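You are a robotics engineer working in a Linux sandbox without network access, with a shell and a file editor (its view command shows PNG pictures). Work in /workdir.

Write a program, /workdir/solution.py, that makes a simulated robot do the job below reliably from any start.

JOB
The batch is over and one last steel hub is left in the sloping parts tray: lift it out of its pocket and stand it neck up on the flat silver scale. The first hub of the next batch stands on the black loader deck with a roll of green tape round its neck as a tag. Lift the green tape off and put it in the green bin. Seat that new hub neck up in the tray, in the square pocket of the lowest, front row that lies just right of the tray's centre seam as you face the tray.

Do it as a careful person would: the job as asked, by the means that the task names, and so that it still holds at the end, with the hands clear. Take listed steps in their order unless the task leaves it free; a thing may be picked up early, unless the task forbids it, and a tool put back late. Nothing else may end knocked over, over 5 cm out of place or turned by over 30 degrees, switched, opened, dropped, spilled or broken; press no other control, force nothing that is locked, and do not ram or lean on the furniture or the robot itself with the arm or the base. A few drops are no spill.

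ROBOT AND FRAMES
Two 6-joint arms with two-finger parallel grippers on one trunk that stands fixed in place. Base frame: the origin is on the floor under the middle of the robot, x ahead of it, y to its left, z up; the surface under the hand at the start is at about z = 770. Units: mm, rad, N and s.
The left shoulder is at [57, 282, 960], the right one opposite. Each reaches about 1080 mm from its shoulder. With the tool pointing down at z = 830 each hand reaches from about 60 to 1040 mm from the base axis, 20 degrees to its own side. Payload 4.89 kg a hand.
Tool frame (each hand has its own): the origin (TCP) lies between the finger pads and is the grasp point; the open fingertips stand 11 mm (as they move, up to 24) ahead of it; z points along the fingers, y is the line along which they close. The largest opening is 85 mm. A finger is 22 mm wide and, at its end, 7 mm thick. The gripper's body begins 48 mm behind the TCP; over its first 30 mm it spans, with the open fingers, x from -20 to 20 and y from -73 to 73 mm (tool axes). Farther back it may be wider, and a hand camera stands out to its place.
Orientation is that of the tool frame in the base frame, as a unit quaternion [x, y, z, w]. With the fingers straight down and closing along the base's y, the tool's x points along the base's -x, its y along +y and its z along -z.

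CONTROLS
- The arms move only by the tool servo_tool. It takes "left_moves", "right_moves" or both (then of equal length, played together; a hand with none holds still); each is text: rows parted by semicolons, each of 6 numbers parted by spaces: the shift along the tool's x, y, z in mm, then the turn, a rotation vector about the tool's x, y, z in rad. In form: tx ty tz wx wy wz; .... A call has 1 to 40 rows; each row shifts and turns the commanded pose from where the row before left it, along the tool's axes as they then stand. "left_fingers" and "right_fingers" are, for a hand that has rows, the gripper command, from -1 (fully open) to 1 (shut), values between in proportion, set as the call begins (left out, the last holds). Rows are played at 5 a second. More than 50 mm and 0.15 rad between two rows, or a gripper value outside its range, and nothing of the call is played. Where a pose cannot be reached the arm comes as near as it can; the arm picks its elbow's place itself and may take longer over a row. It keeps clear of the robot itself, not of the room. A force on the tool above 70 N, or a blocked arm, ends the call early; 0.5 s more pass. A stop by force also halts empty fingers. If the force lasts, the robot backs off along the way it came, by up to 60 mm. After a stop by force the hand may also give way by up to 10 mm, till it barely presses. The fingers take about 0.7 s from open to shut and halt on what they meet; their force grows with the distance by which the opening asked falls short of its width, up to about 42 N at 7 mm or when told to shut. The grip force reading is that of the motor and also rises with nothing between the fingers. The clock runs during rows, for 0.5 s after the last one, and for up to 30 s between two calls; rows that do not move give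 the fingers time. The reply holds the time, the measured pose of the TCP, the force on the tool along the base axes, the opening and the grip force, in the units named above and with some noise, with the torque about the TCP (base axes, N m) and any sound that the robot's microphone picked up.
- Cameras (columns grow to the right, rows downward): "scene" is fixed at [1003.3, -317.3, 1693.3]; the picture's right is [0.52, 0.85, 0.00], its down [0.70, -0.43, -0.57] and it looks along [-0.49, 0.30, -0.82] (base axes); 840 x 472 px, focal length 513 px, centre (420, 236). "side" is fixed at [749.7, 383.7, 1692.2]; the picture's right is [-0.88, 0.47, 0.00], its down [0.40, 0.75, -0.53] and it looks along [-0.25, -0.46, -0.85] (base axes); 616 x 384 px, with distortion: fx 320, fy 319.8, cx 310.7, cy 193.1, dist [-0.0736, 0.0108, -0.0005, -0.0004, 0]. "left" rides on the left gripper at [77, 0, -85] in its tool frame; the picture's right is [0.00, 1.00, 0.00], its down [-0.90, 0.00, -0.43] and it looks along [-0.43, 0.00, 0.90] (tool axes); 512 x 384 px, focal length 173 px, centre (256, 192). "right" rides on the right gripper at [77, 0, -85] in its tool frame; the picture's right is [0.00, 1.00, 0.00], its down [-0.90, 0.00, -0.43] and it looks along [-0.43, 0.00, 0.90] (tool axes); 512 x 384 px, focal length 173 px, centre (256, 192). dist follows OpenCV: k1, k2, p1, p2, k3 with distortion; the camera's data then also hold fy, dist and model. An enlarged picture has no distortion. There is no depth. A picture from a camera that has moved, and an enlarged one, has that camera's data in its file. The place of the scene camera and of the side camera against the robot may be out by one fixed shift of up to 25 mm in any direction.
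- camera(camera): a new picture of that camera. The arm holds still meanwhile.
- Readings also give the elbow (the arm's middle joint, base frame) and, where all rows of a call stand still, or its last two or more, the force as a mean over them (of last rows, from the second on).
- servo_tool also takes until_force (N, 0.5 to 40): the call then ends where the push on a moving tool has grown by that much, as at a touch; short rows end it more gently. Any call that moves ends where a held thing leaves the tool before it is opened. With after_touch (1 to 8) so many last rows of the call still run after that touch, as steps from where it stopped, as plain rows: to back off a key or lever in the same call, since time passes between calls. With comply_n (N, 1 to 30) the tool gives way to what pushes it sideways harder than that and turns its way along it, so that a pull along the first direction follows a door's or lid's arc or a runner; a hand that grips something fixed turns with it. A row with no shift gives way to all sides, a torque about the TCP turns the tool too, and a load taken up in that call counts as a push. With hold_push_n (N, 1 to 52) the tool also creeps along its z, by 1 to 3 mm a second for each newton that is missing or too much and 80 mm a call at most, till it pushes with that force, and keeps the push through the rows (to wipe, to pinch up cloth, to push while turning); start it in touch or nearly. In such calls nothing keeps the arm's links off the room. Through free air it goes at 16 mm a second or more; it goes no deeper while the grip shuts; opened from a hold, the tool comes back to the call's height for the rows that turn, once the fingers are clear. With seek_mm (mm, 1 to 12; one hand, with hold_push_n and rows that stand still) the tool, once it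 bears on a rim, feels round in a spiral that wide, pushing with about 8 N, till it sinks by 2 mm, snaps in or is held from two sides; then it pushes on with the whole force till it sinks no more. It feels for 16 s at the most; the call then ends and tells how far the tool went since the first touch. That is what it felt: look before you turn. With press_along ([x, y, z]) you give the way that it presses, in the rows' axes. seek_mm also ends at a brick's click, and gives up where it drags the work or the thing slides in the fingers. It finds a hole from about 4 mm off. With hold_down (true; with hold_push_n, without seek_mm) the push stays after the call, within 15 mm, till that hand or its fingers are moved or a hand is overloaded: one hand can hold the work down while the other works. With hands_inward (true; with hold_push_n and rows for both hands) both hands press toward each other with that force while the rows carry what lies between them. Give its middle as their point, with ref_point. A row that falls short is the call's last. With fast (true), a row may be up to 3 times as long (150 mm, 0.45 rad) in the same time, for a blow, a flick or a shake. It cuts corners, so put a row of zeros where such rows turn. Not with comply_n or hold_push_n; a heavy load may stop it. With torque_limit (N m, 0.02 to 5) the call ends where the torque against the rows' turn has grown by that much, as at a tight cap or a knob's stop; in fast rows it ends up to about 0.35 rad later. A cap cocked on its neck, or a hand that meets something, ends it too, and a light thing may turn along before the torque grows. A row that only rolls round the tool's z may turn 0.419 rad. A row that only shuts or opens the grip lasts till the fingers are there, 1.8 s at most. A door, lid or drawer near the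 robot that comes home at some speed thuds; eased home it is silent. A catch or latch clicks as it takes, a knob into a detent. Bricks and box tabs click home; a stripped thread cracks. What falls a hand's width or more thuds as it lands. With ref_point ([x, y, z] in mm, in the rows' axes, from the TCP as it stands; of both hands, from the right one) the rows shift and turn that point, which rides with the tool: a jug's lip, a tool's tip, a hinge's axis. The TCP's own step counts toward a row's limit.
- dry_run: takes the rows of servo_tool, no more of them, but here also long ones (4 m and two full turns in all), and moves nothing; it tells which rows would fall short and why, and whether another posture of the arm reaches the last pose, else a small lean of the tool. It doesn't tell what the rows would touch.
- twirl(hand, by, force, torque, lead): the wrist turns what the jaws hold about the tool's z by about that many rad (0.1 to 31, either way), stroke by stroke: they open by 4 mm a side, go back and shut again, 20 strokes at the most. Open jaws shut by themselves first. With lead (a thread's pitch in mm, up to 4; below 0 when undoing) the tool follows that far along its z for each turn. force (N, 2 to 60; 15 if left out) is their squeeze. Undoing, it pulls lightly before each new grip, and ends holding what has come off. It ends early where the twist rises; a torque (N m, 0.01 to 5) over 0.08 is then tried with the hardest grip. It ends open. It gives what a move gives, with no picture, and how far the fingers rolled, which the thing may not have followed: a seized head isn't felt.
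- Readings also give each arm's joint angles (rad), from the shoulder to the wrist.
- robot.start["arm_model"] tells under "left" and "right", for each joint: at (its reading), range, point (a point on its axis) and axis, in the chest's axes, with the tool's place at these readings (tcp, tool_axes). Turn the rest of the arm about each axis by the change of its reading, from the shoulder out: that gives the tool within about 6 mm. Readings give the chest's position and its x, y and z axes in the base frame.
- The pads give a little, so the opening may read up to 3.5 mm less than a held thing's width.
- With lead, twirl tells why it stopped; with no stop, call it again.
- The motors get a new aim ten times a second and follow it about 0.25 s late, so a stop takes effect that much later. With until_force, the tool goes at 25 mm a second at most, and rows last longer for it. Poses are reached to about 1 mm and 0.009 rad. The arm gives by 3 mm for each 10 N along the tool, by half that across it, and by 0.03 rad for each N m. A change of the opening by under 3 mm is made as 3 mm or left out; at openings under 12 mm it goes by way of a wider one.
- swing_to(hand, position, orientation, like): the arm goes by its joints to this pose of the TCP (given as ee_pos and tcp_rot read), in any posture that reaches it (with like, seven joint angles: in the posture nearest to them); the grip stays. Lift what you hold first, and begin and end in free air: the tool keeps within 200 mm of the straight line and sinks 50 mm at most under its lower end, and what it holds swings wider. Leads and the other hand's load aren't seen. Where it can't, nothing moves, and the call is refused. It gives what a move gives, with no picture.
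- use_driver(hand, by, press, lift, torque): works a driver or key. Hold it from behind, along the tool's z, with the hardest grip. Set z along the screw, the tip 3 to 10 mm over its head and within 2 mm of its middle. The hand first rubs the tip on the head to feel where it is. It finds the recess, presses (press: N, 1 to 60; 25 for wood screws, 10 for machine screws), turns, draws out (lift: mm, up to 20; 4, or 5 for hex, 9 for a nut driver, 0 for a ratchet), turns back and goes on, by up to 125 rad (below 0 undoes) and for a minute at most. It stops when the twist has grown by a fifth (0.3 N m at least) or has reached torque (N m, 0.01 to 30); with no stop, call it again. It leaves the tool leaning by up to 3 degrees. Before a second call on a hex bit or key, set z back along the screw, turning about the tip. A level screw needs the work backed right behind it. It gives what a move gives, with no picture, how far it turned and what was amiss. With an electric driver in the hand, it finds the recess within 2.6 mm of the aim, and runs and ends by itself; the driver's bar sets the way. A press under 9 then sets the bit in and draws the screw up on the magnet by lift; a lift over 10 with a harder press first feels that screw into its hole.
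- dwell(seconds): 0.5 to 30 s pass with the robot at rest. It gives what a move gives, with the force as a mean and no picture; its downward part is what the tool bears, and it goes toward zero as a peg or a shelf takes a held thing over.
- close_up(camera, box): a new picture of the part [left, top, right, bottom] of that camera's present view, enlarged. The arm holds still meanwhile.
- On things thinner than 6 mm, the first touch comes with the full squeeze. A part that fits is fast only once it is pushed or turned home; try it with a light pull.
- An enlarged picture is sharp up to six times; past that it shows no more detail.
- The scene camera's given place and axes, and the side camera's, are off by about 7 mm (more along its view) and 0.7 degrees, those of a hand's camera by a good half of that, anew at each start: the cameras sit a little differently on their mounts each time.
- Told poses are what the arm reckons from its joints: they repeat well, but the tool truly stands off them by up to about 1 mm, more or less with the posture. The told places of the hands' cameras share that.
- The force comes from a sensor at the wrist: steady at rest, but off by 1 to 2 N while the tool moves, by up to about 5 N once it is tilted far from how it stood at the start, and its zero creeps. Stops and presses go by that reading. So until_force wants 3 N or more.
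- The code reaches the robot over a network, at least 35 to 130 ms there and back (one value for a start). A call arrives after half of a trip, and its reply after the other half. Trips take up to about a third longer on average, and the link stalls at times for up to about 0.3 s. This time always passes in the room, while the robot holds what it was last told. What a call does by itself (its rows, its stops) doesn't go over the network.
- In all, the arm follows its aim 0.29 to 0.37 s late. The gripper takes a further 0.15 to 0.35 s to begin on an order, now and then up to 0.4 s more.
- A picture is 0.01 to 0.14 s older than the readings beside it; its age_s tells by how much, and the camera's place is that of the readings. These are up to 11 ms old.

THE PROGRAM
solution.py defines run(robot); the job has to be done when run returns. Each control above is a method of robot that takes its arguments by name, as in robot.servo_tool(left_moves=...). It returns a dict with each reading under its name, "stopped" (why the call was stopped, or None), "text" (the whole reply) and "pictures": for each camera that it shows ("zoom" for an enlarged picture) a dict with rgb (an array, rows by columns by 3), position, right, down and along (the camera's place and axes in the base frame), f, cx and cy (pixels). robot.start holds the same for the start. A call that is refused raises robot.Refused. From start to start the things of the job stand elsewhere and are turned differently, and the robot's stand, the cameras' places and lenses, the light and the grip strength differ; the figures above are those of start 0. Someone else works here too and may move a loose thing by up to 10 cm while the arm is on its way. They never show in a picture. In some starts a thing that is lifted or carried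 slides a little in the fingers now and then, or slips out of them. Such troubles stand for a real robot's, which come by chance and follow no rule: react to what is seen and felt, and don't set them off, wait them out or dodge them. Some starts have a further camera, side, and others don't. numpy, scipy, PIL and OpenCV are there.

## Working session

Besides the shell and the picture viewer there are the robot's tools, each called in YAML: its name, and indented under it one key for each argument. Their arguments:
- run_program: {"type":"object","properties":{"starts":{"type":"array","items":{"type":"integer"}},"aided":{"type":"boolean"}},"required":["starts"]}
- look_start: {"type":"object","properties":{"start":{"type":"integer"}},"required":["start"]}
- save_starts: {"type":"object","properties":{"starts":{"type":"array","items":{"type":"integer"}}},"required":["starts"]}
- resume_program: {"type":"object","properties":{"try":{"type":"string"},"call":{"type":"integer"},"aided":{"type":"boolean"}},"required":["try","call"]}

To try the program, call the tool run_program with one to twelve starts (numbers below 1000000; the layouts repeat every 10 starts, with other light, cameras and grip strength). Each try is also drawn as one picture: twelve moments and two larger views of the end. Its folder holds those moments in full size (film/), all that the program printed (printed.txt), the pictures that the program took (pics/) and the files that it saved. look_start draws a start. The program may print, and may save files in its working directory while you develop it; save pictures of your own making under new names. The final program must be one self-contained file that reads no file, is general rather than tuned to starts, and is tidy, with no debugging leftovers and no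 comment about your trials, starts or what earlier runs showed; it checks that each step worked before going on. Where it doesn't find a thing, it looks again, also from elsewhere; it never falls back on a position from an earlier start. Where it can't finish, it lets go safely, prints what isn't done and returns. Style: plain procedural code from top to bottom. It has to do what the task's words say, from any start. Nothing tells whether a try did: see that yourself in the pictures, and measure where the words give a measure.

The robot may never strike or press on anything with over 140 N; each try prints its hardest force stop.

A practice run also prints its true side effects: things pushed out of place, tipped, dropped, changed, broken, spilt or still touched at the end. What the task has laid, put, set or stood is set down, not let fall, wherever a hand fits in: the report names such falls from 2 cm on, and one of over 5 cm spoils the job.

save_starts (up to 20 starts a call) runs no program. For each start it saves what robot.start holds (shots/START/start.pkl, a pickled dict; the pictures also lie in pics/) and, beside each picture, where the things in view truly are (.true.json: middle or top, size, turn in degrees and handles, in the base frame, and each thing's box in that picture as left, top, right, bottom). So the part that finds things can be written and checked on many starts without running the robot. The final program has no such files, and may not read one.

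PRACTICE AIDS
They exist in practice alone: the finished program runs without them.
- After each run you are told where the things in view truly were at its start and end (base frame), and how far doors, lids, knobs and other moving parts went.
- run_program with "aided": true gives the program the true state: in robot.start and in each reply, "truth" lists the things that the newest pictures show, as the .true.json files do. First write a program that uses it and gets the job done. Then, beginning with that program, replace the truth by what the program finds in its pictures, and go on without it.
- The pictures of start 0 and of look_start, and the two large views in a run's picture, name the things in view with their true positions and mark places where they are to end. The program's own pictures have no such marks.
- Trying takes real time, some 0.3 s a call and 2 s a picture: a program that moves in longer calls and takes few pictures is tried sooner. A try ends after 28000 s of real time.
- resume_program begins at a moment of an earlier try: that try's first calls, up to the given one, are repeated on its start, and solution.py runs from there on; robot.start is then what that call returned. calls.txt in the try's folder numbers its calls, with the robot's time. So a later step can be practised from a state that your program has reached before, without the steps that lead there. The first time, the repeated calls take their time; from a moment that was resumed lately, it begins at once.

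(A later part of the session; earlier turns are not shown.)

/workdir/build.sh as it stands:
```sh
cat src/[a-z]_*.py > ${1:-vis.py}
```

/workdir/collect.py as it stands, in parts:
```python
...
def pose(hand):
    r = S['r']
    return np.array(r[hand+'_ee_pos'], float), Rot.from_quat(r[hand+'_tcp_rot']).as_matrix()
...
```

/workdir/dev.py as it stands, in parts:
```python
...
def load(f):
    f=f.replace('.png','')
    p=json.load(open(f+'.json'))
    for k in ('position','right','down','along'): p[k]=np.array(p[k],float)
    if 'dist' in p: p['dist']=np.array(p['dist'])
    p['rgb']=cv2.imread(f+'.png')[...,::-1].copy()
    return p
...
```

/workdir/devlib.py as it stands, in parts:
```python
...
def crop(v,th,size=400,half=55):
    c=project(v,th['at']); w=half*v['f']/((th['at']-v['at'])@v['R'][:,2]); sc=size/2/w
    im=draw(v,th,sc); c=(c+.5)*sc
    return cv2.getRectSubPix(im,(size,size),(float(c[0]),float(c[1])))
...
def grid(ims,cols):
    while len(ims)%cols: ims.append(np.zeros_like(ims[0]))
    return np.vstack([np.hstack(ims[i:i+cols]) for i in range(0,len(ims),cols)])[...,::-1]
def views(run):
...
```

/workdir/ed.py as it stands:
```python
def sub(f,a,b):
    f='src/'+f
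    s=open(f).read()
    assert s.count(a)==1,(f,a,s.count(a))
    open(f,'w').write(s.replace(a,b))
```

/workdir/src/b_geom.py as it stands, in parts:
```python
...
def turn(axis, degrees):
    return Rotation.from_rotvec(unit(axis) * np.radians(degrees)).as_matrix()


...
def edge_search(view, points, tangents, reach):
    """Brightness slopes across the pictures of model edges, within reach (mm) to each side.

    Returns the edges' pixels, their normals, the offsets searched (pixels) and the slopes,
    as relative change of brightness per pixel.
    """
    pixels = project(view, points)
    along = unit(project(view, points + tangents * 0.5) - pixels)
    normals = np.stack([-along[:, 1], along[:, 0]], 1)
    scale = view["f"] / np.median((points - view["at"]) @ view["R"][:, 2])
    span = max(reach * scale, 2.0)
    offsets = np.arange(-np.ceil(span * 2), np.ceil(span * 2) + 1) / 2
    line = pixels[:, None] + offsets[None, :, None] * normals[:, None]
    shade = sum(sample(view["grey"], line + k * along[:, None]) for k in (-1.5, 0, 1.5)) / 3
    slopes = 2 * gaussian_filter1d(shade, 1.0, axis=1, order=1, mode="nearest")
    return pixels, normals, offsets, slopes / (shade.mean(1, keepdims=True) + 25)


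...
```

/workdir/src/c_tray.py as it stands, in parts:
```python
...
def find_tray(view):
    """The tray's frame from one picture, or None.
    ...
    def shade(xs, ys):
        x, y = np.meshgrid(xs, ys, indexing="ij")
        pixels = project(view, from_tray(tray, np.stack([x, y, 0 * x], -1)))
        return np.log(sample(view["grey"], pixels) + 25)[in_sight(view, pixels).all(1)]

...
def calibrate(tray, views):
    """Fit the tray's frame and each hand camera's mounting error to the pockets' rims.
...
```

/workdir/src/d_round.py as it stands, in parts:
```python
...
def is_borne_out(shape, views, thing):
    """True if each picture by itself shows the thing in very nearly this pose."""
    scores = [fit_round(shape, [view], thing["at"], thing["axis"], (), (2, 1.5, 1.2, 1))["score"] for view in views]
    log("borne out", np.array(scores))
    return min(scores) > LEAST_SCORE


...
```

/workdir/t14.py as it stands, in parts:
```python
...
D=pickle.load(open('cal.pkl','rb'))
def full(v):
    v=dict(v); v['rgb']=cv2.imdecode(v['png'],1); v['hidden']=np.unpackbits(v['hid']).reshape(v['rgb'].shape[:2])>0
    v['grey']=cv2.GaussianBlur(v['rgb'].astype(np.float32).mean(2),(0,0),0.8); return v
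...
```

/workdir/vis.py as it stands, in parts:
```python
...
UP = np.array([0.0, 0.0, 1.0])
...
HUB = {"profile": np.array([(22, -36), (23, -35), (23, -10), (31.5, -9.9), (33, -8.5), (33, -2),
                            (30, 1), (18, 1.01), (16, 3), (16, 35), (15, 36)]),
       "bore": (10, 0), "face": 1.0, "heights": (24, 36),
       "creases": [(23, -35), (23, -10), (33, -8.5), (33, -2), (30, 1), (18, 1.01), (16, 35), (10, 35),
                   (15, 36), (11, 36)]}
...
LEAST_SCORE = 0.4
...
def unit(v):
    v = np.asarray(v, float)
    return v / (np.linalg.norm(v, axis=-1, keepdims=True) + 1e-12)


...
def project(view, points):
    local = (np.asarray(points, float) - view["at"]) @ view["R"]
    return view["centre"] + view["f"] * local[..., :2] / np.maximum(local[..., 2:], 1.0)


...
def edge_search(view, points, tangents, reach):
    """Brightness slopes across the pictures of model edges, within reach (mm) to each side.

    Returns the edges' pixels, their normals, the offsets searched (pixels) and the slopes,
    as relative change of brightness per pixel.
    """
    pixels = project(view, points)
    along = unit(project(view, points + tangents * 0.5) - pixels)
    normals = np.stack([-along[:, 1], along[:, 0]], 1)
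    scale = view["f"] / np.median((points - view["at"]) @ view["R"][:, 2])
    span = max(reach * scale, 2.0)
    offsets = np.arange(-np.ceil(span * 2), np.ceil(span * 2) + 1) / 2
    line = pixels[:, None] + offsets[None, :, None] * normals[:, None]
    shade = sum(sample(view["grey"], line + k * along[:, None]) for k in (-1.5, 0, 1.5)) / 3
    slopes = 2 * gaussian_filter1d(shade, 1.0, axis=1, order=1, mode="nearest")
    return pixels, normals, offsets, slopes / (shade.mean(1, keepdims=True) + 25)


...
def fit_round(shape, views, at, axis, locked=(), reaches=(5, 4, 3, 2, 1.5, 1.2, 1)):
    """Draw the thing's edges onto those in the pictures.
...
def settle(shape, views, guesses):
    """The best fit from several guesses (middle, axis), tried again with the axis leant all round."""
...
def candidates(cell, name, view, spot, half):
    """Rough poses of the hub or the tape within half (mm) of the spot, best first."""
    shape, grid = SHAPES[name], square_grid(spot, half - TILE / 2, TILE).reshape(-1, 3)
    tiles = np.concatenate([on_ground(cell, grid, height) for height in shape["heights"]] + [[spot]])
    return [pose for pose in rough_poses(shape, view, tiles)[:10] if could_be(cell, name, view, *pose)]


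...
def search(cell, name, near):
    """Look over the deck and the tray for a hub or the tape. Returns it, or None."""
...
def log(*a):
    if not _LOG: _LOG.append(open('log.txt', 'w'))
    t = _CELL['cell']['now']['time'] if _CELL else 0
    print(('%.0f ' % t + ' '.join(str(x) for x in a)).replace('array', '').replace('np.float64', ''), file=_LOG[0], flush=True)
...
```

run_program:
  starts: [50,51,52,53,54,55,56,57,58,59]

```text
start 50: the program ran to its end; ended at 285 s after 202 calls; force stops 0; side effects: none; picture: runs/021_start50/film.png
truly, at the start (base frame, mm): steel hub middle [777.0, 266.0, 866.0], turned 180.0 degrees; parts scale pan top [478.0, 180.0, 788.0], turned -90.0 degrees; insulating tape middle [510.0, -30.0, 816.0], turned -90.0 degrees; green parts bin middle [572.0, -376.0, 810.0], turned -178.0 degrees; steel hub middle [510.0, -30.0, 806.0], turned -90.0 degrees; middle front tray pocket top [789.0, 54.0, 832.0], turned -46.0 degrees; red bore plug middle [430.0, 360.0, 787.0], turned -90.0 degrees; parts scale middle [460.0, 180.0, 779.0], turned -90.0 degrees; parts scale tare button middle [374.0, 125.0, 789.0], slid to -0.0 (shut 0.0, open 2.0)
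truly, at the end (base frame, mm): steel hub middle [480.0, 177.0, 824.0], turned -172.0 degrees; parts scale pan top [478.0, 180.0, 788.0], turned -90.0 degrees; insulating tape middle [573.0, -376.0, 783.0], turned -87.0 degrees; green parts bin middle [572.0, -376.0, 810.0], turned -178.0 degrees; steel hub middle [781.0, 54.0, 867.0], turned -91.0 degrees; middle front tray pocket top [789.0, 54.0, 832.0], turned -46.0 degrees; red bore plug middle [430.0, 360.0, 787.0], turned -90.0 degrees; parts scale middle [460.0, 180.0, 779.0], turned -90.0 degrees; parts scale tare button middle [374.0, 125.0, 789.0], slid to -0.0 (shut 0.0, open 2.0)
truly, parts that move: parts scale tare button slides from 0 (shut) to 2 (open) mm: -0 at the start, -0 to -0 on the way, -0 at the end
Starting over with the old hub: the old hub slipped out of the fingers
The job is done.

start 51: the program ran to its end; ended at 243 s after 174 calls; force stops 0; side effects: none; picture: runs/021_start51/film.png
truly, at the start (base frame, mm): steel hub middle [777.0, 266.0, 866.0], turned 180.0 degrees; parts scale pan top [478.0, 180.0, 788.0], turned -90.0 degrees; insulating tape middle [510.0, -30.0, 816.0], turned -90.0 degrees; green parts bin middle [422.0, -373.0, 810.0], turned -90.0 degrees; steel hub middle [510.0, -30.0, 806.0], turned -90.0 degrees; middle front tray pocket top [789.0, 54.0, 832.0], turned -46.0 degrees; parts scale middle [460.0, 180.0, 779.0], turned -90.0 degrees; parts scale tare button middle [374.0, 125.0, 789.0], slid to -0.0 (shut 0.0, open 2.0); red bore plug middle [430.0, 360.0, 787.0], turned -90.0 degrees
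truly, at the end (base frame, mm): steel hub middle [478.0, 178.0, 824.0], turned -180.0 degrees; parts scale pan top [478.0, 180.0, 788.0], turned -90.0 degrees; insulating tape middle [426.0, -375.0, 783.0], turned 180.0 degrees; green parts bin middle [422.0, -373.0, 810.0], turned -90.0 degrees; steel hub middle [780.0, 55.0, 867.0], turned -90.0 degrees; middle front tray pocket top [789.0, 54.0, 832.0], turned -46.0 degrees; red bore plug middle [430.0, 360.0, 787.0], turned -90.0 degrees; parts scale middle [460.0, 180.0, 779.0], turned -90.0 degrees; parts scale tare button middle [374.0, 125.0, 789.0], slid to -0.0 (shut 0.0, open 2.0)
truly, parts that move: parts scale tare button slides from 0 (shut) to 2 (open) mm: -0 at the start, -0 to -0 on the way, -0 at the end
The job is done.

start 52: the program ran to its end; ended at 238 s after 173 calls; force stops 0; side effects: none; picture: runs/021_start52/film.png
truly, at the start (base frame, mm): steel hub middle [777.0, 266.0, 866.0], turned 180.0 degrees; parts scale pan top [478.0, 180.0, 788.0], turned -90.0 degrees; insulating tape middle [510.0, -30.0, 816.0], turned -90.0 degrees; green parts bin middle [549.0, -437.0, 810.0], turned 179.0 degrees; steel hub middle [510.0, -30.0, 806.0], turned -90.0 degrees; middle front tray pocket top [789.0, 54.0, 832.0], turned -46.0 degrees; red bore plug middle [430.0, 360.0, 787.0], turned -90.0 degrees
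truly, at the end (base frame, mm): steel hub middle [480.0, 177.0, 824.0], turned 179.0 degrees; parts scale pan top [478.0, 180.0, 788.0], turned -90.0 degrees; insulating tape middle [550.0, -435.0, 783.0], turned -90.0 degrees; green parts bin middle [549.0, -437.0, 810.0], turned 179.0 degrees; steel hub middle [780.0, 53.0, 867.0], turned -90.0 degrees; middle front tray pocket top [789.0, 54.0, 832.0], turned -46.0 degrees; red bore plug middle [430.0, 360.0, 787.0], turned -90.0 degrees; parts scale middle [460.0, 180.0, 779.0], turned -90.0 degrees; parts scale tare button middle [374.0, 125.0, 789.0], slid to -0.0 (shut 0.0, open 2.0)
truly, parts that move: parts scale tare button slides from 0 (shut) to 2 (open) mm: -0 at the start, -0 to -0 on the way, -0 at the end
The job is done.

start 53: the program ran to its end; ended at 239 s after 170 calls; force stops 0; side effects: none; picture: runs/021_start53/film.png
truly, at the start (base frame, mm): steel hub middle [827.0, 266.0, 866.0], turned -180.0 degrees; parts scale pan top [528.0, 180.0, 788.0], turned -90.0 degrees; insulating tape middle [560.0, -30.0, 816.0], turned -90.0 degrees; green parts bin middle [504.0, -290.0, 810.0], turned 62.0 degrees; steel hub middle [560.0, -30.0, 806.0], turned -90.0 degrees; middle front tray pocket top [839.0, 54.0, 832.0], turned -46.0 degrees; parts scale middle [510.0, 180.0, 779.0], turned -90.0 degrees; parts scale tare button middle [424.0, 125.0, 789.0], slid to -0.0 (shut 0.0, open 2.0); red bore plug middle [480.0, 360.0, 787.0], turned -90.0 degrees
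truly, at the end (base frame, mm): steel hub middle [530.0, 177.0, 824.0], turned 179.0 degrees; parts scale pan top [528.0, 180.0, 788.0], turned -90.0 degrees; insulating tape middle [505.0, -292.0, 783.0], turned -30.0 degrees; green parts bin middle [504.0, -290.0, 810.0], turned 62.0 degrees; steel hub middle [830.0, 55.0, 867.0], turned -90.0 degrees; middle front tray pocket top [839.0, 54.0, 832.0], turned -46.0 degrees; red bore plug middle [480.0, 360.0, 787.0], turned -90.0 degrees; parts scale middle [510.0, 180.0, 779.0], turned -90.0 degrees; parts scale tare button middle [424.0, 125.0, 789.0], slid to -0.0 (shut 0.0, open 2.0)
truly, parts that move: parts scale tare button slides from 0 (shut) to 2 (open) mm: -0 at the start, -0 to -0 on the way, -0 at the end
The job is done.

start 54: the program ran to its end; ended at 238 s after 176 calls; force stops 0; side effects: none; picture: runs/021_start54/film.png
truly, at the start (base frame, mm): steel hub middle [827.0, 266.0, 866.0], turned 180.0 degrees; parts scale pan top [528.0, 180.0, 788.0], turned -90.0 degrees; insulating tape middle [560.0, -30.0, 816.0], turned -90.0 degrees; green parts bin middle [467.0, -381.0, 810.0], turned 81.0 degrees; steel hub middle [560.0, -30.0, 806.0], turned -90.0 degrees; middle front tray pocket top [839.0, 54.0, 832.0], turned -46.0 degrees; parts scale middle [510.0, 180.0, 779.0], turned -90.0 degrees; red bore plug middle [480.0, 360.0, 787.0], turned -90.0 degrees; parts scale tare button middle [424.0, 125.0, 789.0], slid to -0.0 (shut 0.0, open 2.0)
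truly, at the end (base frame, mm): steel hub middle [528.0, 177.0, 824.0], turned -179.0 degrees; parts scale pan top [528.0, 180.0, 788.0], turned -90.0 degrees; insulating tape middle [468.0, -378.0, 783.0], turned -13.0 degrees; green parts bin middle [467.0, -381.0, 810.0], turned 81.0 degrees; steel hub middle [830.0, 55.0, 867.0], turned -90.0 degrees; middle front tray pocket top [839.0, 54.0, 832.0], turned -46.0 degrees; red bore plug middle [480.0, 360.0, 787.0], turned -90.0 degrees; parts scale middle [510.0, 180.0, 779.0], turned -90.0 degrees; parts scale tare button middle [424.0, 125.0, 789.0], slid to -0.0 (shut 0.0, open 2.0)
truly, parts that move: parts scale tare button slides from 0 (shut) to 2 (open) mm: -0 at the start, -0 to -0 on the way, -0 at the end
The job is done.

start 55: the program ran to its end; ended at 278 s after 204 calls; force stops 0; side effects: none; picture: runs/021_start55/film.png
truly, at the start (base frame, mm): steel hub middle [827.0, 266.0, 866.0], turned 180.0 degrees; parts scale pan top [528.0, 180.0, 788.0], turned -90.0 degrees; insulating tape middle [560.0, -30.0, 816.0], turned -90.0 degrees; green parts bin middle [572.0, -261.0, 810.0], turned 64.0 degrees; steel hub middle [560.0, -30.0, 806.0], turned -90.0 degrees; middle front tray pocket top [839.0, 54.0, 832.0], turned -46.0 degrees; red bore plug middle [480.0, 360.0, 787.0], turned -90.0 degrees; parts scale middle [510.0, 180.0, 779.0], turned -90.0 degrees
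truly, at the end (base frame, mm): steel hub middle [529.0, 181.0, 824.0], turned -157.0 degrees; parts scale pan top [528.0, 180.0, 788.0], turned -90.0 degrees; insulating tape middle [572.0, -262.0, 783.0], turned -27.0 degrees; green parts bin middle [572.0, -261.0, 810.0], turned 64.0 degrees; steel hub middle [829.0, 54.0, 867.0], turned -90.0 degrees; middle front tray pocket top [839.0, 54.0, 832.0], turned -46.0 degrees; red bore plug middle [480.0, 360.0, 787.0], turned -90.0 degrees; parts scale middle [510.0, 180.0, 779.0], turned -90.0 degrees; parts scale tare button middle [424.0, 125.0, 789.0], slid to -0.0 (shut 0.0, open 2.0)
truly, parts that move: parts scale tare button slides from 0 (shut) to 2 (open) mm: -0 at the start, -0 to -0 on the way, -0 at the end
The job is done.

start 56: the program ran to its end; ended at 233 s after 170 calls; force stops 0; side effects: none; picture: runs/021_start56/film.png
truly, at the start (base frame, mm): steel hub middle [827.0, 266.0, 866.0], turned 180.0 degrees; parts scale pan top [528.0, 180.0, 788.0], turned -90.0 degrees; insulating tape middle [560.0, -30.0, 816.0], turned -90.0 degrees; green parts bin middle [638.0, -375.0, 810.0], turned -22.0 degrees; steel hub middle [560.0, -30.0, 806.0], turned -90.0 degrees; middle front tray pocket top [839.0, 54.0, 832.0], turned -46.0 degrees; parts scale middle [510.0, 180.0, 779.0], turned -90.0 degrees; red bore plug middle [480.0, 360.0, 787.0], turned -90.0 degrees; parts scale tare button middle [424.0, 125.0, 789.0], slid to -0.0 (shut 0.0, open 2.0)
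truly, at the end (base frame, mm): steel hub middle [529.0, 182.0, 824.0], turned 180.0 degrees; parts scale pan top [528.0, 180.0, 788.0], turned -90.0 degrees; insulating tape middle [640.0, -375.0, 783.0], turned -111.0 degrees; green parts bin middle [638.0, -375.0, 810.0], turned -22.0 degrees; steel hub middle [830.0, 54.0, 867.0], turned -90.0 degrees; middle front tray pocket top [839.0, 54.0, 832.0], turned -46.0 degrees; red bore plug middle [480.0, 360.0, 787.0], turned -90.0 degrees; parts scale middle [510.0, 180.0, 779.0], turned -90.0 degrees; parts scale tare button middle [424.0, 125.0, 789.0], slid to -0.0 (shut 0.0, open 2.0)
truly, parts that move: parts scale tare button slides from 0 (shut) to 2 (open) mm: -0 at the start, -0 to -0 on the way, -0 at the end
The job is done.

start 57: the program ran to its end; ended at 249 s after 169 calls; force stops 0; side effects: none; picture: runs/021_start57/film.png
truly, at the start (base frame, mm): steel hub middle [877.0, 266.0, 866.0], turned 180.0 degrees; parts scale pan top [578.0, 180.0, 788.0], turned -90.0 degrees; insulating tape middle [610.0, -30.0, 816.0], turned -90.0 degrees; green parts bin middle [686.0, -244.0, 810.0], turned 105.0 degrees; steel hub middle [610.0, -30.0, 806.0], turned -90.0 degrees; middle front tray pocket top [889.0, 54.0, 832.0], turned -46.0 degrees; red bore plug middle [530.0, 360.0, 787.0], turned -90.0 degrees; parts scale middle [560.0, 180.0, 779.0], turned -90.0 degrees; parts scale tare button middle [474.0, 125.0, 789.0], slid to -0.0 (shut 0.0, open 2.0)
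truly, at the end (base frame, mm): steel hub middle [580.0, 178.0, 824.0], turned -180.0 degrees; parts scale pan top [578.0, 180.0, 788.0], turned -90.0 degrees; insulating tape middle [686.0, -243.0, 783.0], turned -165.0 degrees; green parts bin middle [686.0, -244.0, 810.0], turned 105.0 degrees; steel hub middle [881.0, 54.0, 867.0], turned -90.0 degrees; middle front tray pocket top [889.0, 54.0, 832.0], turned -46.0 degrees; red bore plug middle [530.0, 360.0, 787.0], turned -90.0 degrees; parts scale middle [560.0, 180.0, 779.0], turned -90.0 degrees; parts scale tare button middle [474.0, 125.0, 789.0], slid to -0.0 (shut 0.0, open 2.0)
truly, parts that move: parts scale tare button slides from 0 (shut) to 2 (open) mm: -0 at the start, -0 to -0 on the way, -0 at the end
The job is done.

start 58: the program ran to its end; ended at 237 s after 169 calls; force stops 0; side effects: none; picture: runs/021_start58/film.png
truly, at the start (base frame, mm): steel hub middle [877.0, 266.0, 866.0], turned -180.0 degrees; parts scale pan top [578.0, 180.0, 788.0], turned -90.0 degrees; insulating tape middle [610.0, -30.0, 816.0], turned -90.0 degrees; green parts bin middle [509.0, -242.0, 810.0], turned -98.0 degrees; steel hub middle [610.0, -30.0, 806.0], turned -90.0 degrees; middle front tray pocket top [889.0, 54.0, 832.0], turned -46.0 degrees; red bore plug middle [530.0, 360.0, 787.0], turned -90.0 degrees
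truly, at the end (base frame, mm): steel hub middle [575.0, 181.0, 824.0], turned -180.0 degrees; parts scale pan top [578.0, 180.0, 788.0], turned -90.0 degrees; insulating tape middle [510.0, -242.0, 783.0], turned -9.0 degrees; green parts bin middle [509.0, -242.0, 810.0], turned -98.0 degrees; steel hub middle [880.0, 55.0, 867.0], turned -90.0 degrees; middle front tray pocket top [889.0, 54.0, 832.0], turned -46.0 degrees; red bore plug middle [530.0, 360.0, 787.0], turned -90.0 degrees; parts scale middle [560.0, 180.0, 779.0], turned -90.0 degrees; parts scale tare button middle [474.0, 125.0, 789.0], slid to -0.0 (shut 0.0, open 2.0)
truly, parts that move: parts scale tare button slides from 0 (shut) to 2 (open) mm: -0 at the start, -0 to -0 on the way, -0 at the end
The job is done.

start 59: the program ran to its end; ended at 235 s after 168 calls; force stops 0; side effects: none; picture: runs/021_start59/film.png
truly, at the start (base frame, mm): steel hub middle [827.0, 316.0, 866.0], turned -180.0 degrees; parts scale pan top [528.0, 230.0, 788.0], turned -90.0 degrees; insulating tape middle [560.0, 20.0, 816.0], turned -90.0 degrees; green parts bin middle [491.0, -162.0, 810.0], turned -44.0 degrees; steel hub middle [560.0, 20.0, 806.0], turned -90.0 degrees; middle front tray pocket top [839.0, 104.0, 832.0], turned -46.0 degrees; parts scale middle [510.0, 230.0, 779.0], turned -90.0 degrees; red bore plug middle [480.0, 410.0, 787.0], turned -90.0 degrees; parts scale tare button middle [424.0, 175.0, 789.0], slid to -0.0 (shut 0.0, open 2.0)
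truly, at the end (base frame, mm): steel hub middle [530.0, 227.0, 824.0], turned -180.0 degrees; parts scale pan top [528.0, 230.0, 788.0], turned -90.0 degrees; insulating tape middle [492.0, -161.0, 783.0], turned -135.0 degrees; green parts bin middle [491.0, -162.0, 810.0], turned -44.0 degrees; steel hub middle [830.0, 105.0, 867.0], turned -90.0 degrees; middle front tray pocket top [839.0, 104.0, 832.0], turned -46.0 degrees; red bore plug middle [480.0, 410.0, 787.0], turned -90.0 degrees; parts scale middle [510.0, 230.0, 779.0], turned -90.0 degrees; parts scale tare button middle [424.0, 175.0, 789.0], slid to -0.0 (shut 0.0, open 2.0)
truly, parts that move: parts scale tare button slides from 0 (shut) to 2 (open) mm: -0 at the start, -0 to -0 on the way, -0 at the end
The job is done.
```

```bash
cd /workdir; cat > stats.py <<'E'
import sys,glob,re
for d in sorted(glob.glob('runs/'+sys.argv[1]+'*')):
    L=open(d+'/log.txt').read().splitlines()
    def num(l): return [float(x) for x in re.findall(r'-?\d+\.\d*(?:e-?\d+)?',l)]
    share=[re.search(r'\] (\d\.\d\d)',l).group(1) for l in L if ' tray ' in l]
    ins=[num(l)[-1] for l in L if ' inspect ' in l]
    bo=[min(num(l)) for l in L if 'borne' in l]
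    ld=[num(l)[-1] for l in L if ' load ' in l]
    print(d[5:],'share',share,'inspect n%d min %.2f'%(len(ins),min(ins)),'borne %.2f'%min(bo),'load %.2f'%min(ld),'lookouts',sum('lookout' in l for l in L),'hover',sum('hover' in l for l in L),'w',[num(l)[-1] for l in L if 'weight' in l and 'MIS' not in l],'pocket',[round(num(l)[0],1) for l in L if ' pocket ' in l and num(l)],'seat',[[round(x,1) for x in num(l)] for l in L if ' seated ' in l])
E
python stats.py 021; grep -v -E "borne|drift" runs/021_start55/log.txt | cut -c1-150 | head -60
```

```text
021_start50 share ['0.93'] inspect n8 min 0.50 borne 0.43 load 0.53 lookouts 1 hover 3 w [8.43, 7.59, 1.13, 7.300000000000001] pocket [20.8] seat [[1.3, 0.3, 0.4, 0.1]]
021_start51 share ['0.94'] inspect n7 min 0.52 borne 0.47 load 0.54 lookouts 1 hover 3 w [7.54, 1.56, 7.89] pocket [20.7] seat [[-0.1, 1.0, 0.2, 0.2]]
021_start52 share ['0.94'] inspect n7 min 0.45 borne 0.54 load 0.59 lookouts 1 hover 2 w [7.4799999999999995, 1.05, 8.110000000000001] pocket [19.4] seat [[0.6, -0.1, -0.2, 0.1]]
021_start53 share ['0.94'] inspect n7 min 0.58 borne 0.57 load 0.61 lookouts 1 hover 2 w [8.389999999999999, 0.39, 6.99] pocket [20.2] seat [[-0.2, 0.8, -0.6, 0.1]]
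021_start54 share ['0.95'] inspect n7 min 0.57 borne 0.55 load 0.62 lookouts 1 hover 3 w [7.41, 0.78, 7.61] pocket [19.2] seat [[-0.1, 0.7, -0.0, 0.0]]
021_start55 share ['0.96'] inspect n8 min 0.59 borne 0.55 load 0.61 lookouts 1 hover 2 w [7.46, 7.61, 0.91, 7.7299999999999995] pocket [19.5] seat [[-0.7, -0.1, -0.1, 0.1]]
021_start56 share ['0.94'] inspect n7 min 0.57 borne 0.56 load 0.58 lookouts 1 hover 2 w [7.29, 0.5599999999999999, 7.17] pocket [20.0] seat [[0.1, 0.4, 0.1, 0.1]]
021_start57 share ['0.95'] inspect n7 min 0.58 borne 0.53 load 0.55 lookouts 1 hover 2 w [7.609999999999999, 0.66, 7.33] pocket [19.1] seat [[0.7, 0.6, 0.3, 0.0]]
021_start58 share ['0.95'] inspect n7 min 0.58 borne 0.55 load 0.60 lookouts 1 hover 2 w [7.699999999999999, 1.46, 7.640000000000001] pocket [19.9] seat [[0.4, 0.8, -0.3, 0.1]]
021_start59 share ['0.94'] inspect n7 min 0.61 borne 0.55 load 0.61 lookouts 1 hover 2 w [7.78, 1.28, 7.630000000000001] pocket [19.9] seat [[0.9, 0.6, -0.2, 0.1]]
30 tray [835.39 109.77 845.95] 0.963302752293578 {'left': ([-0.97, -1.08,  0.45,  0.  , -0.  ,  0.  ]), 'right': ([ 0.68,  4.2 , -0.29, -0.  , -0.  , 
30 survey {'scale': ([511.39, 180.77, 788.45]), 'bin': ([ 575.39, -259.23,  850.45]), 'tape': ([557.7 , -22.83, 818.45]), 'new hub': ([557.7 , -22.83,
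38 scale [511.39 180.77 788.45] 0 [529.39 180.77 788.45]
41 lookout old hub [835.39 109.77 845.95] [(([827.07, 265.68, 867.37]), 0.54), (([963.76, -89.31, 919.65]), 0.3), (([902.37, -30.32, 931.26]), 0.28), 
55 inspect old hub left {'at': ([827.77, 265.75, 866.68]), 'axis': ([-0.26,  0.  ,  0.97]), 'score': 0.7337382576063868}
61 ways left 32 [ 0.26 -0.   -0.97] [-0.97 -0.   -0.26]
71 closed 31.9 32 21.9
75 weight 7.46
75 load [-0.14 -0.36 44.28] [ 0.21 -0.01 -0.98] 0.68
78 load [-3.59 -0.74 44.3 ] [ 0.34  0.01 -0.94] 0.67
80 load [-3.7  -0.81 44.56] [ 0.34  0.01 -0.94] 0.72
82 load [-3.39 -0.95 44.73] [ 0.34  0.01 -0.94] 0.73
85 load [-4.67 -0.76 46.77] [ 0.36  0.01 -0.93] 0.72
87 load [-4.53 -0.65 46.74] [ 0.36  0.01 -0.93] 0.74
90 set down 17.496585146242637 17.200000000000045
99 scale [511.39 180.77 788.45] 0 [529.39 180.77 788.45]
105 inspect old hub left {'at': ([590.79, 374.62, 806.44]), 'axis': ([ 0., -0.,  1.]), 'score': 0.6801415367411748}
111 ways left 32 [-0. -0. -1.] [-1.  0.  0.]
121 closed 29.4 32 21.6
124 weight 7.61
124 load [ 0.04 -0.38 26.58] [-0.01  0.   -1.  ] 0.7
127 load [-0.09 -0.69 26.82] [-0.01  0.   -1.  ] 0.7
130 load [-0.5  -0.36 26.99] [-0.01 -0.   -1.  ] 0.63
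130 hover scale (([529.39, 176.77, 788.45]), 0)
132 set down 17.857163176703125 18.200000000000045
142 scale [511.39 180.77 788.45] 0 [529.39 180.77 788.45]
147 inspect old hub left {'at': ([529.19, 181.28, 824.19]), 'axis': ([ 0., -0.,  1.]), 'score': 0.678505126886908}
147 on scale [-0.2   0.5  -0.26] 0.00011459665254114654
154 bin [ 571.39 -263.23  850.45] -27 [ 571.39 -263.23  850.45]
161 inspect tape right {'at': ([559.89, -31.21, 817.04]), 'axis': ([-0.02,  0.  ,  1.  ]), 'score': 0.5901574056675217}
165 ways right 62 [-0. -0. -1.] [0. 1. 0.]
175 closed 62.0 62 21.4
180 weight 0.91
180 load [ 0.15 -1.26 14.96] [-0.02 -0.   -1.  ] 0.61
183 load [ 0.19 -1.46 15.01] [-0.02 -0.   -1.  ] 0.63
185 load [ 0.5  -1.62 14.84] [-0.02 -0.   -1.  ] 0.62
185 hover bin (([ 571.39, -259.23,  850.45]), -24)
192 set down 25.30666881532261 23.40000000000009
201 bin [ 571.39 -263.23  850.45] -27 [ 571.39 -263.23  850.45]
208 inspect tape right {'at': ([ 571.78, -263.3 ,  784.48]), 'axis': ([-0.01,  0.  ,  1.  ]), 'score': 0.6037038860644897}
208 in bin [  0.38   0.11 -65.97]
218 inspect new hub left {'at': ([560.24, -30.2 , 806.5 ]), 'axis': ([0., 0., 1.]), 'score': 0.6653630650781449}
225 ways left 32 [-0. -0. -1.] [-1.  0.  0.]
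235 closed 31.9 32 21.7
238 weight 7.7299999999999995
238 load [-0.95 -0.45 26.52] [ 0. -0. -1.] 0.69
240 load [-1.18 -0.39 26.35] [ 0. -0. -1.] 0.71
243 load [-0.88 -0.68 26.66] [ 0. -0. -1.] 0.69
245 load [-0.64 -0.54 26.88] [-0. -0. -1.] 0.64
250 pocket 19.53784245814736 [0.4, -0.2, -5.2]
263 inspect new hub left {'at': ([829.12,  53.62, 866.88]), 'axis': ([-0.26, -0.  ,  0.97]), 'score': 0.7117291743974837}
263 seated [-0.7  -0.14 -0.13] 0.05025469628294156
268 scale [511.39 180.77 788.45] 0 [529.39 180.77 788.45]
273 inspect old hub left {'at': ([528.99, 181.43, 824.16]), 'axis': ([ 0., -0.,  1.]), 'score': 0.6829066547793559}
273 on scale [-0.41  0.66 -0.29] 0.00011459665254114654
```

View /workdir/runs/021_start50/film.png

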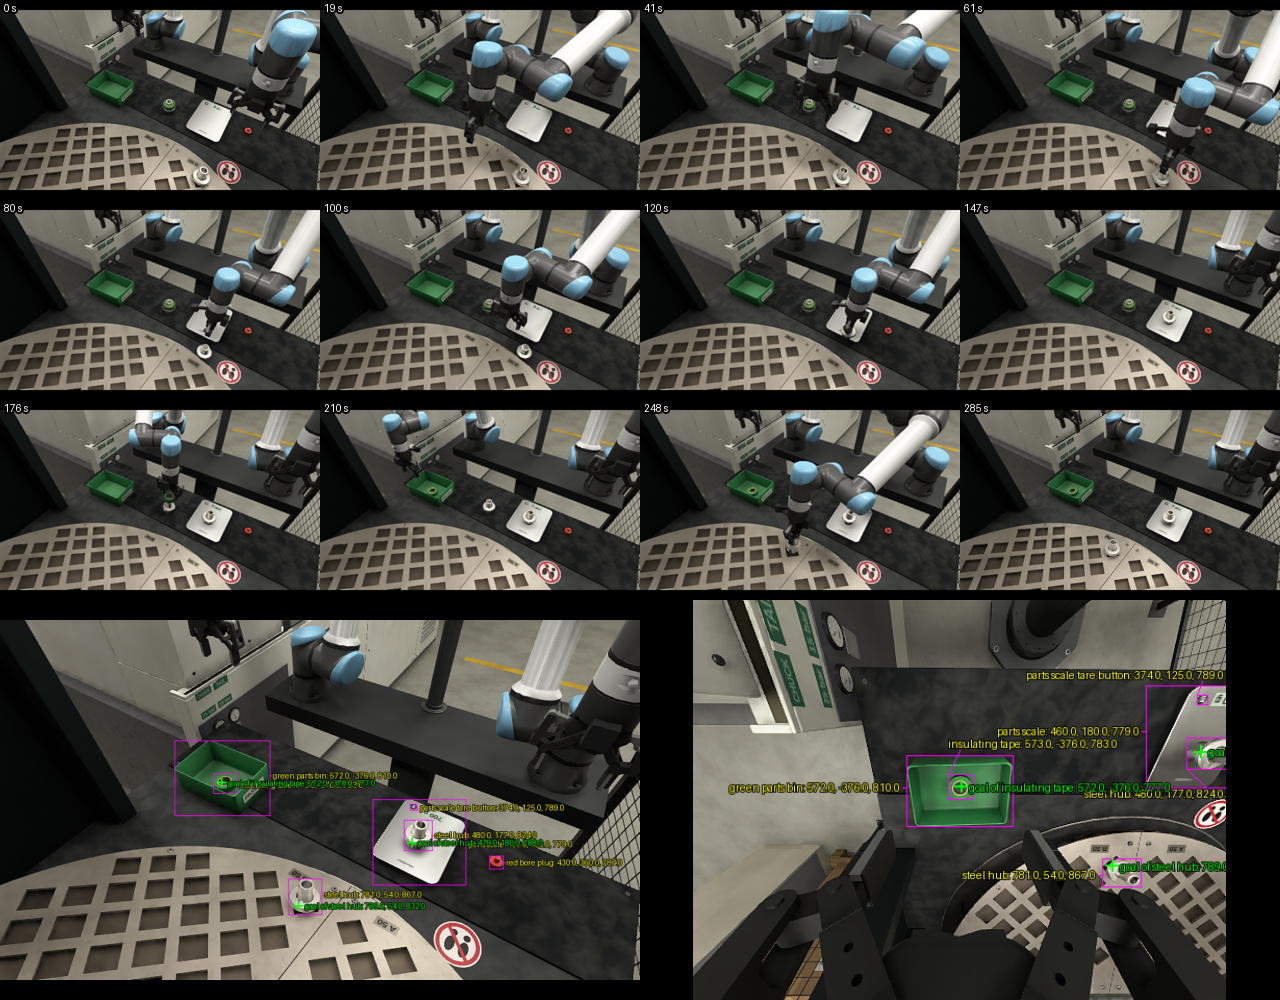

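```bash
cd /workdir && for d in runs/018* runs/019* runs/02*; do grep -B1 "borne" $d/log.txt | grep -v '^--' | paste - - | python -c "
import sys,re
for l in sys.stdin:
    a,b=l.split('\t'); s=[float(x) for x in re.findall(r'\d\.\d*',b.split('out')[1])]
    if 0.25<min(s)<0.5: print('$d'[5:],re.sub(r'[\[\](){}\']','',a)[:100],s)
"; done
```

```text
018_start33 96 inspect old hub left at: 672.47, 275.56, 795.47, axis:  0.36,  0.11, -0.93, score: 0.380812162591 [0.37, 0.32]
019_start48 164 inspect tape right at: 609.81, -26.76, 814.64, axis:  0.04, -0.2 ,  0.98, score: 0.4085343642711 [0.48, 0.44]
019_start48 173 drift tape -2.46 -1.83 -0.   0.2798205552161299 [0.33]
019_start49 284 inspect tape right at: 540.17, -23.38, 800.47, axis: 0.52, 0.85, 0.01, score: 0.5814690035348845 [0.69, 0.48]
020_start49 161 inspect tape right at: 558.43,  21.6 , 814.5 , axis:  0.09, -0.11,  0.99, score: 0.4249339897542 [0.47, 0.59]
020_start49 170 drift tape  0.   0.1 -0.  0.3327985899677603 [0.43]
020_start49 218 inspect tape left at: 615.11, -98.79, 800.  , axis: -0.6, -0.8, -0. , score: 0.3864181139201891 [0.73, 0.44]
021_start50 221 inspect new hub left at: 509.34, -29.86, 806.48, axis: -0.,  0.,  1., score: 0.5026640925157648 [0.43, 0.53]
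021_start51 179 inspect new hub left at: 510.86, -30.19, 805.99, axis: 0., 0., 1., score: 0.5160792789211487 [0.47, 0.52]
```

```bash
cd /workdir && cat > t12.py <<'E'
from devlib import *
vis.log=lambda *a:None
ims=[]
for r,t0,t1,at in (('021_start50',214,222,[510,-30,806.]),('021_start51',172,180,[510,-30,806.])):
    V=views(r); sel=[v for v in V if t0<v['time']<t1 and v['half']==90]
    for v in sel:
        f=fit_round(HUB,[v],np.array(at),UP,(),(2,1.5,1.2,1)); print(f)
        c=project(v,at); 
        im=cv2.resize(v['rgb'],None,fx=2,fy=2,interpolation=cv2.INTER_CUBIC)
        ims.append(cv2.getRectSubPix(im,(400,400),(float(c[0]*2),float(c[1]*2))))
        ims.append(crop(v,dict(f,shape=HUB)))
cv2.imwrite('v/a.png',grid(ims,4))
E
python t12.py
```

```text
{'at': array([509.41, -29.72, 806.98]), 'axis': array([-0.,  0.,  1.]), 'score': 0.43325767150695904}
{'at': array([509.06, -30.3 , 807.24]), 'axis': array([-0.,  0.,  1.]), 'score': 0.5347586072003518}
{'at': array([510.54, -29.59, 807.07]), 'axis': array([-0.,  0.,  1.]), 'score': 0.46672475784388473}
{'at': array([510.75, -30.59, 807.3 ]), 'axis': array([-0., -0.,  1.]), 'score': 0.5239180141505432}
```

View /workdir/v/a.png

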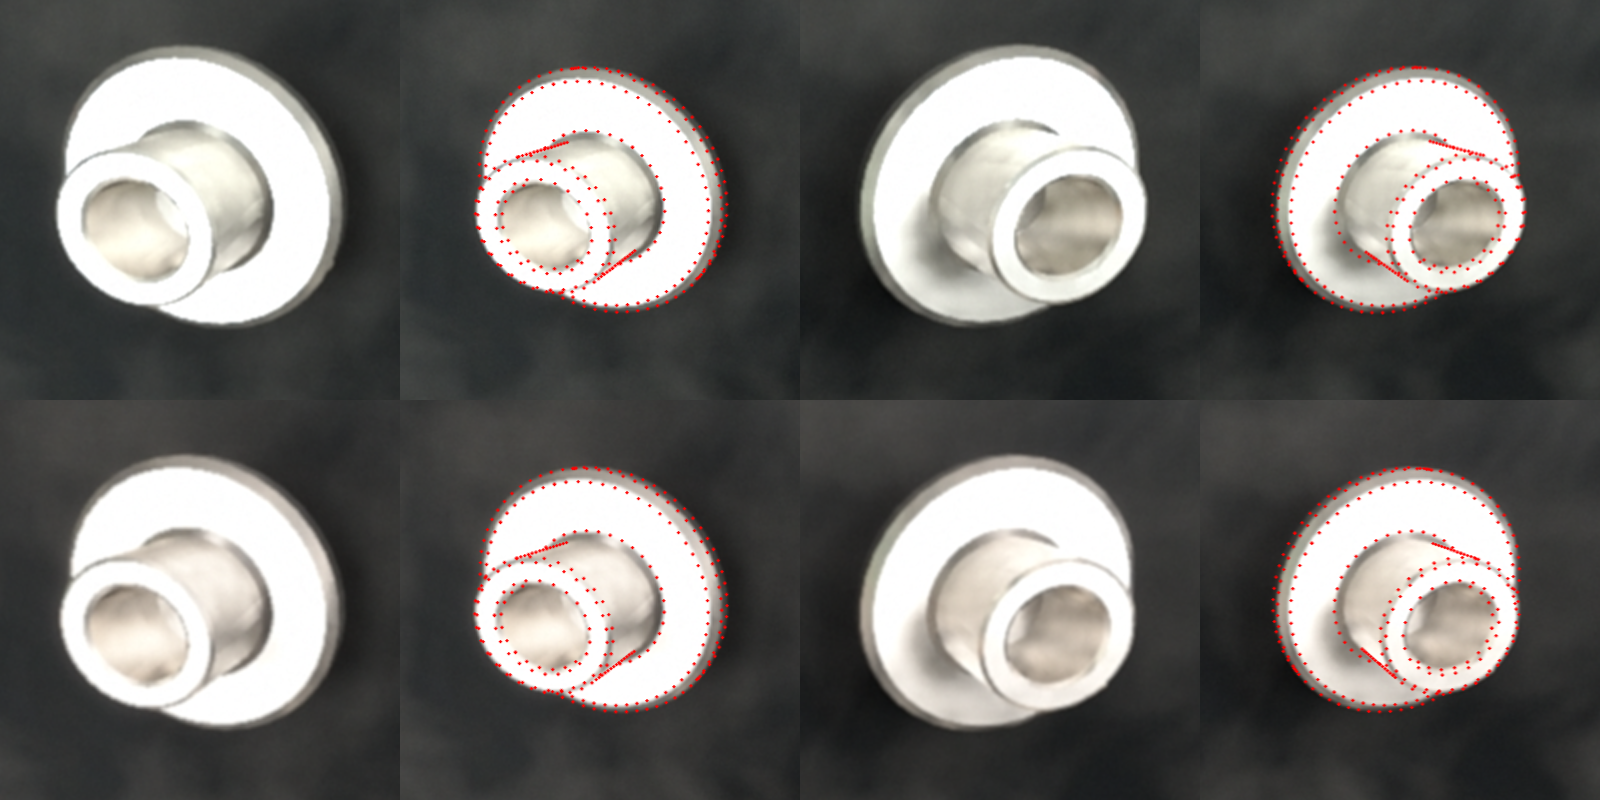

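```bash
cd /workdir && cat > t16.py <<'E'
from devlib import *
import glob,re
vis.log=lambda *a:None
T=[];F=[]
strip=lambda v:{k:x for k,x in v.items() if k not in ('grey','rgb','hidden','cell')}
for d in sorted(glob.glob('runs/01[89]*')+glob.glob('runs/02[01]*')):
    V=views(d[5:]); L=open(d+'/log.txt').read().splitlines()
    for l,l2 in zip(L,L[1:]):
        if ' inspect ' in l:
            t=float(l.split()[0]); n=[float(x) for x in re.findall(r'-?\d+\.\d*',l)]; sc=[float(x) for x in re.findall(r'\d\.\d*',l2.split('out')[1])]
            vs=[v for v in V if v['half']==90 and v['time']<t+0.6][-2:]
            shape='TAPE' if 'tape' in l else 'HUB'
            (T if min(sc)>0.4 else F).append((d[5:],t,shape,np.array(n[:3]),unit(n[3:6]),[strip(v) for v in vs]))
        if ' lookout ' in l:
            t=float(l.split()[0]); v=[v for v in V if v['half']==175 and v['time']<t+0.6][-1]
            shape='TAPE' if 'tape' in l else 'HUB'; name=l.split('lookout ')[1].split(' [')[0]
            if len(F)>150: continue
            for p in candidates(v['cell'],name,v,v['spot'],245)[:4]:
                f=settle(getattr(vis,shape),[v],[p])
                if 0.24<f['score']<0.36: F.append((d[5:],t,shape,f['at'],f['axis'],[strip(v)]))
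print(len(T),len(F)); pickle.dump((T,F),open('tf.pkl','wb'))
E
time python t16.py; cat > t17.py <<'E'
from t14 import full
from devlib import *
import inspect as I
T,F=pickle.load(open('tf.pkl','rb'))
src=I.getsource(vis.edge_search)
def harsh(v):
    rgb=cv2.GaussianBlur(v['rgb'].astype(np.float32)*1.15,(0,0),1.0).clip(0,255)
    return dict(v,grey=cv2.GaussianBlur(rgb.mean(2),(0,0),0.8))
for norm in ('(shade.mean(1, keepdims=True) + 25)','(np.minimum(shade.mean(1, keepdims=True),100) + 25)','(np.minimum(shade.mean(1, keepdims=True),60) + 25)','(np.minimum(shade.mean(1, keepdims=True), 1.2*(300-shade.mean(1, keepdims=True))) + 25)','(np.minimum(shade.mean(1, keepdims=True), (275-shade.mean(1, keepdims=True))) + 25)'):
    exec(src.replace('(shade.mean(1, keepdims=True) + 25)',norm),vis.__dict__)
    def sc(S,g=lambda v:v): return np.array([min(vis.fit_round(getattr(vis,c[2]),[g(full(v))],c[3],c[4],(),(2,1.5,1.2,1))['score'] for v in c[5]) for c in S])
    t,h,f=sc(T),sc(T,harsh),sc(F); two=np.array([len(c[5])==2 for c in F])
    print(norm,'\n true',np.sort(t)[:8],np.median(t).round(2),'\n harsh',np.sort(h)[:8],np.median(h).round(2),'\n false1',np.sort(f[~two])[::-1][:8],np.median(f[~two]).round(2),'false2',np.sort(f[two])[::-1][:8])
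E
time python t17.py
```

```text
202 75
(shade.mean(1, keepdims=True) + 25) 
 true [0.43 0.44 0.44 0.47 0.47 0.5  0.51 0.51] 0.63 
 harsh [0.33 0.34 0.36 0.37 0.38 0.38 0.39 0.39] 0.56 
 false1 [0.36 0.35 0.34 0.34 0.33 0.33 0.32 0.31] 0.26 false2 [0.32 0.18 0.16 0.14 0.14 0.1  0.09 0.09]
(np.minimum(shade.mean(1, keepdims=True),100) + 25) 
 true [0.44 0.44 0.47 0.5  0.51 0.51 0.51 0.51] 0.64 
 harsh [0.36 0.36 0.38 0.41 0.42 0.42 0.42 0.42] 0.57 
 false1 [0.36 0.35 0.34 0.34 0.33 0.33 0.32 0.31] 0.28 false2 [0.33 0.17 0.16 0.15 0.14 0.1  0.1  0.09]
(np.minimum(shade.mean(1, keepdims=True),60) + 25) 
 true [0.45 0.45 0.49 0.51 0.51 0.51 0.52 0.52] 0.66 
 harsh [0.37 0.37 0.39 0.42 0.43 0.43 0.44 0.44] 0.59 
 false1 [0.36 0.35 0.35 0.34 0.33 0.32 0.32 0.32] 0.28 false2 [0.35 0.18 0.18 0.16 0.14 0.13 0.11 0.09]
(np.minimum(shade.mean(1, keepdims=True), 1.2*(300-shade.mean(1, keepdims=True))) + 25) 
 true [0.44 0.44 0.49 0.5  0.5  0.51 0.51 0.51] 0.64 
 harsh [0.36 0.37 0.39 0.41 0.42 0.42 0.43 0.43] 0.56 
 false1 [0.36 0.35 0.34 0.34 0.33 0.33 0.32 0.31] 0.26 false2 [0.33 0.17 0.16 0.14 0.14 0.1  0.1  0.09]
(np.minimum(shade.mean(1, keepdims=True), (275-shade.mean(1, keepdims=True))) + 25) 
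 true [0.44 0.44 0.5  0.51 0.51 0.51 0.51 0.51] 0.64 
 harsh [0.37 0.38 0.4  0.42 0.42 0.43 0.43 0.44] 0.57 
 false1 [0.36 0.35 0.34 0.34 0.33 0.33 0.32 0.31] 0.27 false2 [0.34 0.17 0.16 0.14 0.14 0.11 0.1  0.09]
real	2m57.316s
user	2m50.760s
sys	0m6.634s

real	1m15.166s
user	1m12.704s
sys	0m2.643s
```

```bash
cd /workdir && cat > e1.py <<'E'
from ed import sub
sub('b_geom.py','''    as relative change of brightness per pixel.
''','''    as change of brightness per pixel, which counts for more where the picture is dark.
''')
sub('b_geom.py','slopes / (shade.mean(1, keepdims=True) + 25)','slopes / (shade.mean(1, keepdims=True).clip(0, 80) + 25)')
sub('d_round.py','''    """True if each picture by itself shows the thing in very nearly this pose."""''','''    """True if each picture by itself shows the thing in very nearly this pose. Two that agree need less."""''')
sub('d_round.py','''    return min(scores) > LEAST_SCORE
''','''    return min(scores) > LEAST_SCORE - 0.05 * (len(views) - 1)
''')
E
python e1.py && sh build.sh && cat > t15.py <<'E'
from t14 import *
import time
for s,d in D.items():
    cal=[full(v) for v in d['cal']]; tray=d['tray']
    true=np.array([785.5+50*round((tray['at'][0]-785.5)/50),110+50*round((tray['at'][1]-110)/50),845.5])
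    V=views(d['run']); first=[v for v in V if v['half']==0 and v['time']<=cal[0]['time']][-1]
    t0=find_tray(first); tt=time.time()
    t,m,e=calibrate(t0,cal)
    print(s,t['at']-true,1000*Rotation.from_matrix(t['R']@turn([0,1,0],15)).as_rotvec(),round(e,3),end=' ')
    t1=dict(at=t0['at']+[9,-8,8],R=t0['R']@turn([1,1,1],1.0)); t2,m,e=calibrate(t1,cal); print('    ',t2['at']-t['at'],round(e,3),end=' ')
    t1=dict(at=t0['at']+[25,-20,18],R=t0['R']@turn([1,1,1],1.0)); t2,m,e=calibrate(t1,cal); print('    ',t2['at']-t['at'],round(e,3))
E
python t15.py
```

```text
30 [ 0.41 -0.39  0.38] [-0.01 -0.61  0.81] 0.962      [ 0. -0. -0.] 0.962      [ 33.47 -46.11  21.79] 0.285
33 [-1.42 -0.29 -0.44] [ 3.87  1.25 -0.78] 0.962      [ 0.  0. -0.] 0.962      [ 17.47 -35.99  39.66] 0.245
35 [-0.84 -0.5   0.03] [-0.69  1.08  0.59] 0.958      [-0. -0. -0.] 0.958      [  5.55 -27.32  61.73] 0.222
37 [-0.03 -0.77  0.25] [-1.59  2.02 -0.58] 0.953      [-0. -0. -0.] 0.953      [ 35.25 -44.39  21.11] 0.25
41 [0.73 0.14 0.41] [-0.31 -0.95  1.68] 0.955      [-0.  0.  0.] 0.955      [ 13.73 -37.38  52.35] 0.215
42 [-0.9  -0.31  0.12] [ 1.28  0.28 -1.13] 0.943      [ 0.  0. -0.] 0.943      [ 25.41 -39.18  36.46] 0.259
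44 [-0.49  0.59 -0.53] [0.28 0.36 0.95] 0.95      [-0. -0.  0.] 0.95      [  9.56 -34.44  48.94] 0.328
46 [ 0.2  -0.64 -0.89] [-0.42 -1.33  2.06] 0.948      [-0. -0.  0.] 0.948      [ 26.65 -40.64  27.07] 0.292
48 [-0.96  0.95 -0.19] [0.42 0.46 0.24] 0.95      [-1.54 -2.73 11.7 ] 0.498      [ 36.91 -45.36  22.98] 0.215
49 [-1.23 -0.19 -1.07] [-2.82  1.69  0.01] 0.947      [-0. -0. -0.] 0.947      [  5.78 -35.37  39.25] 0.249
```

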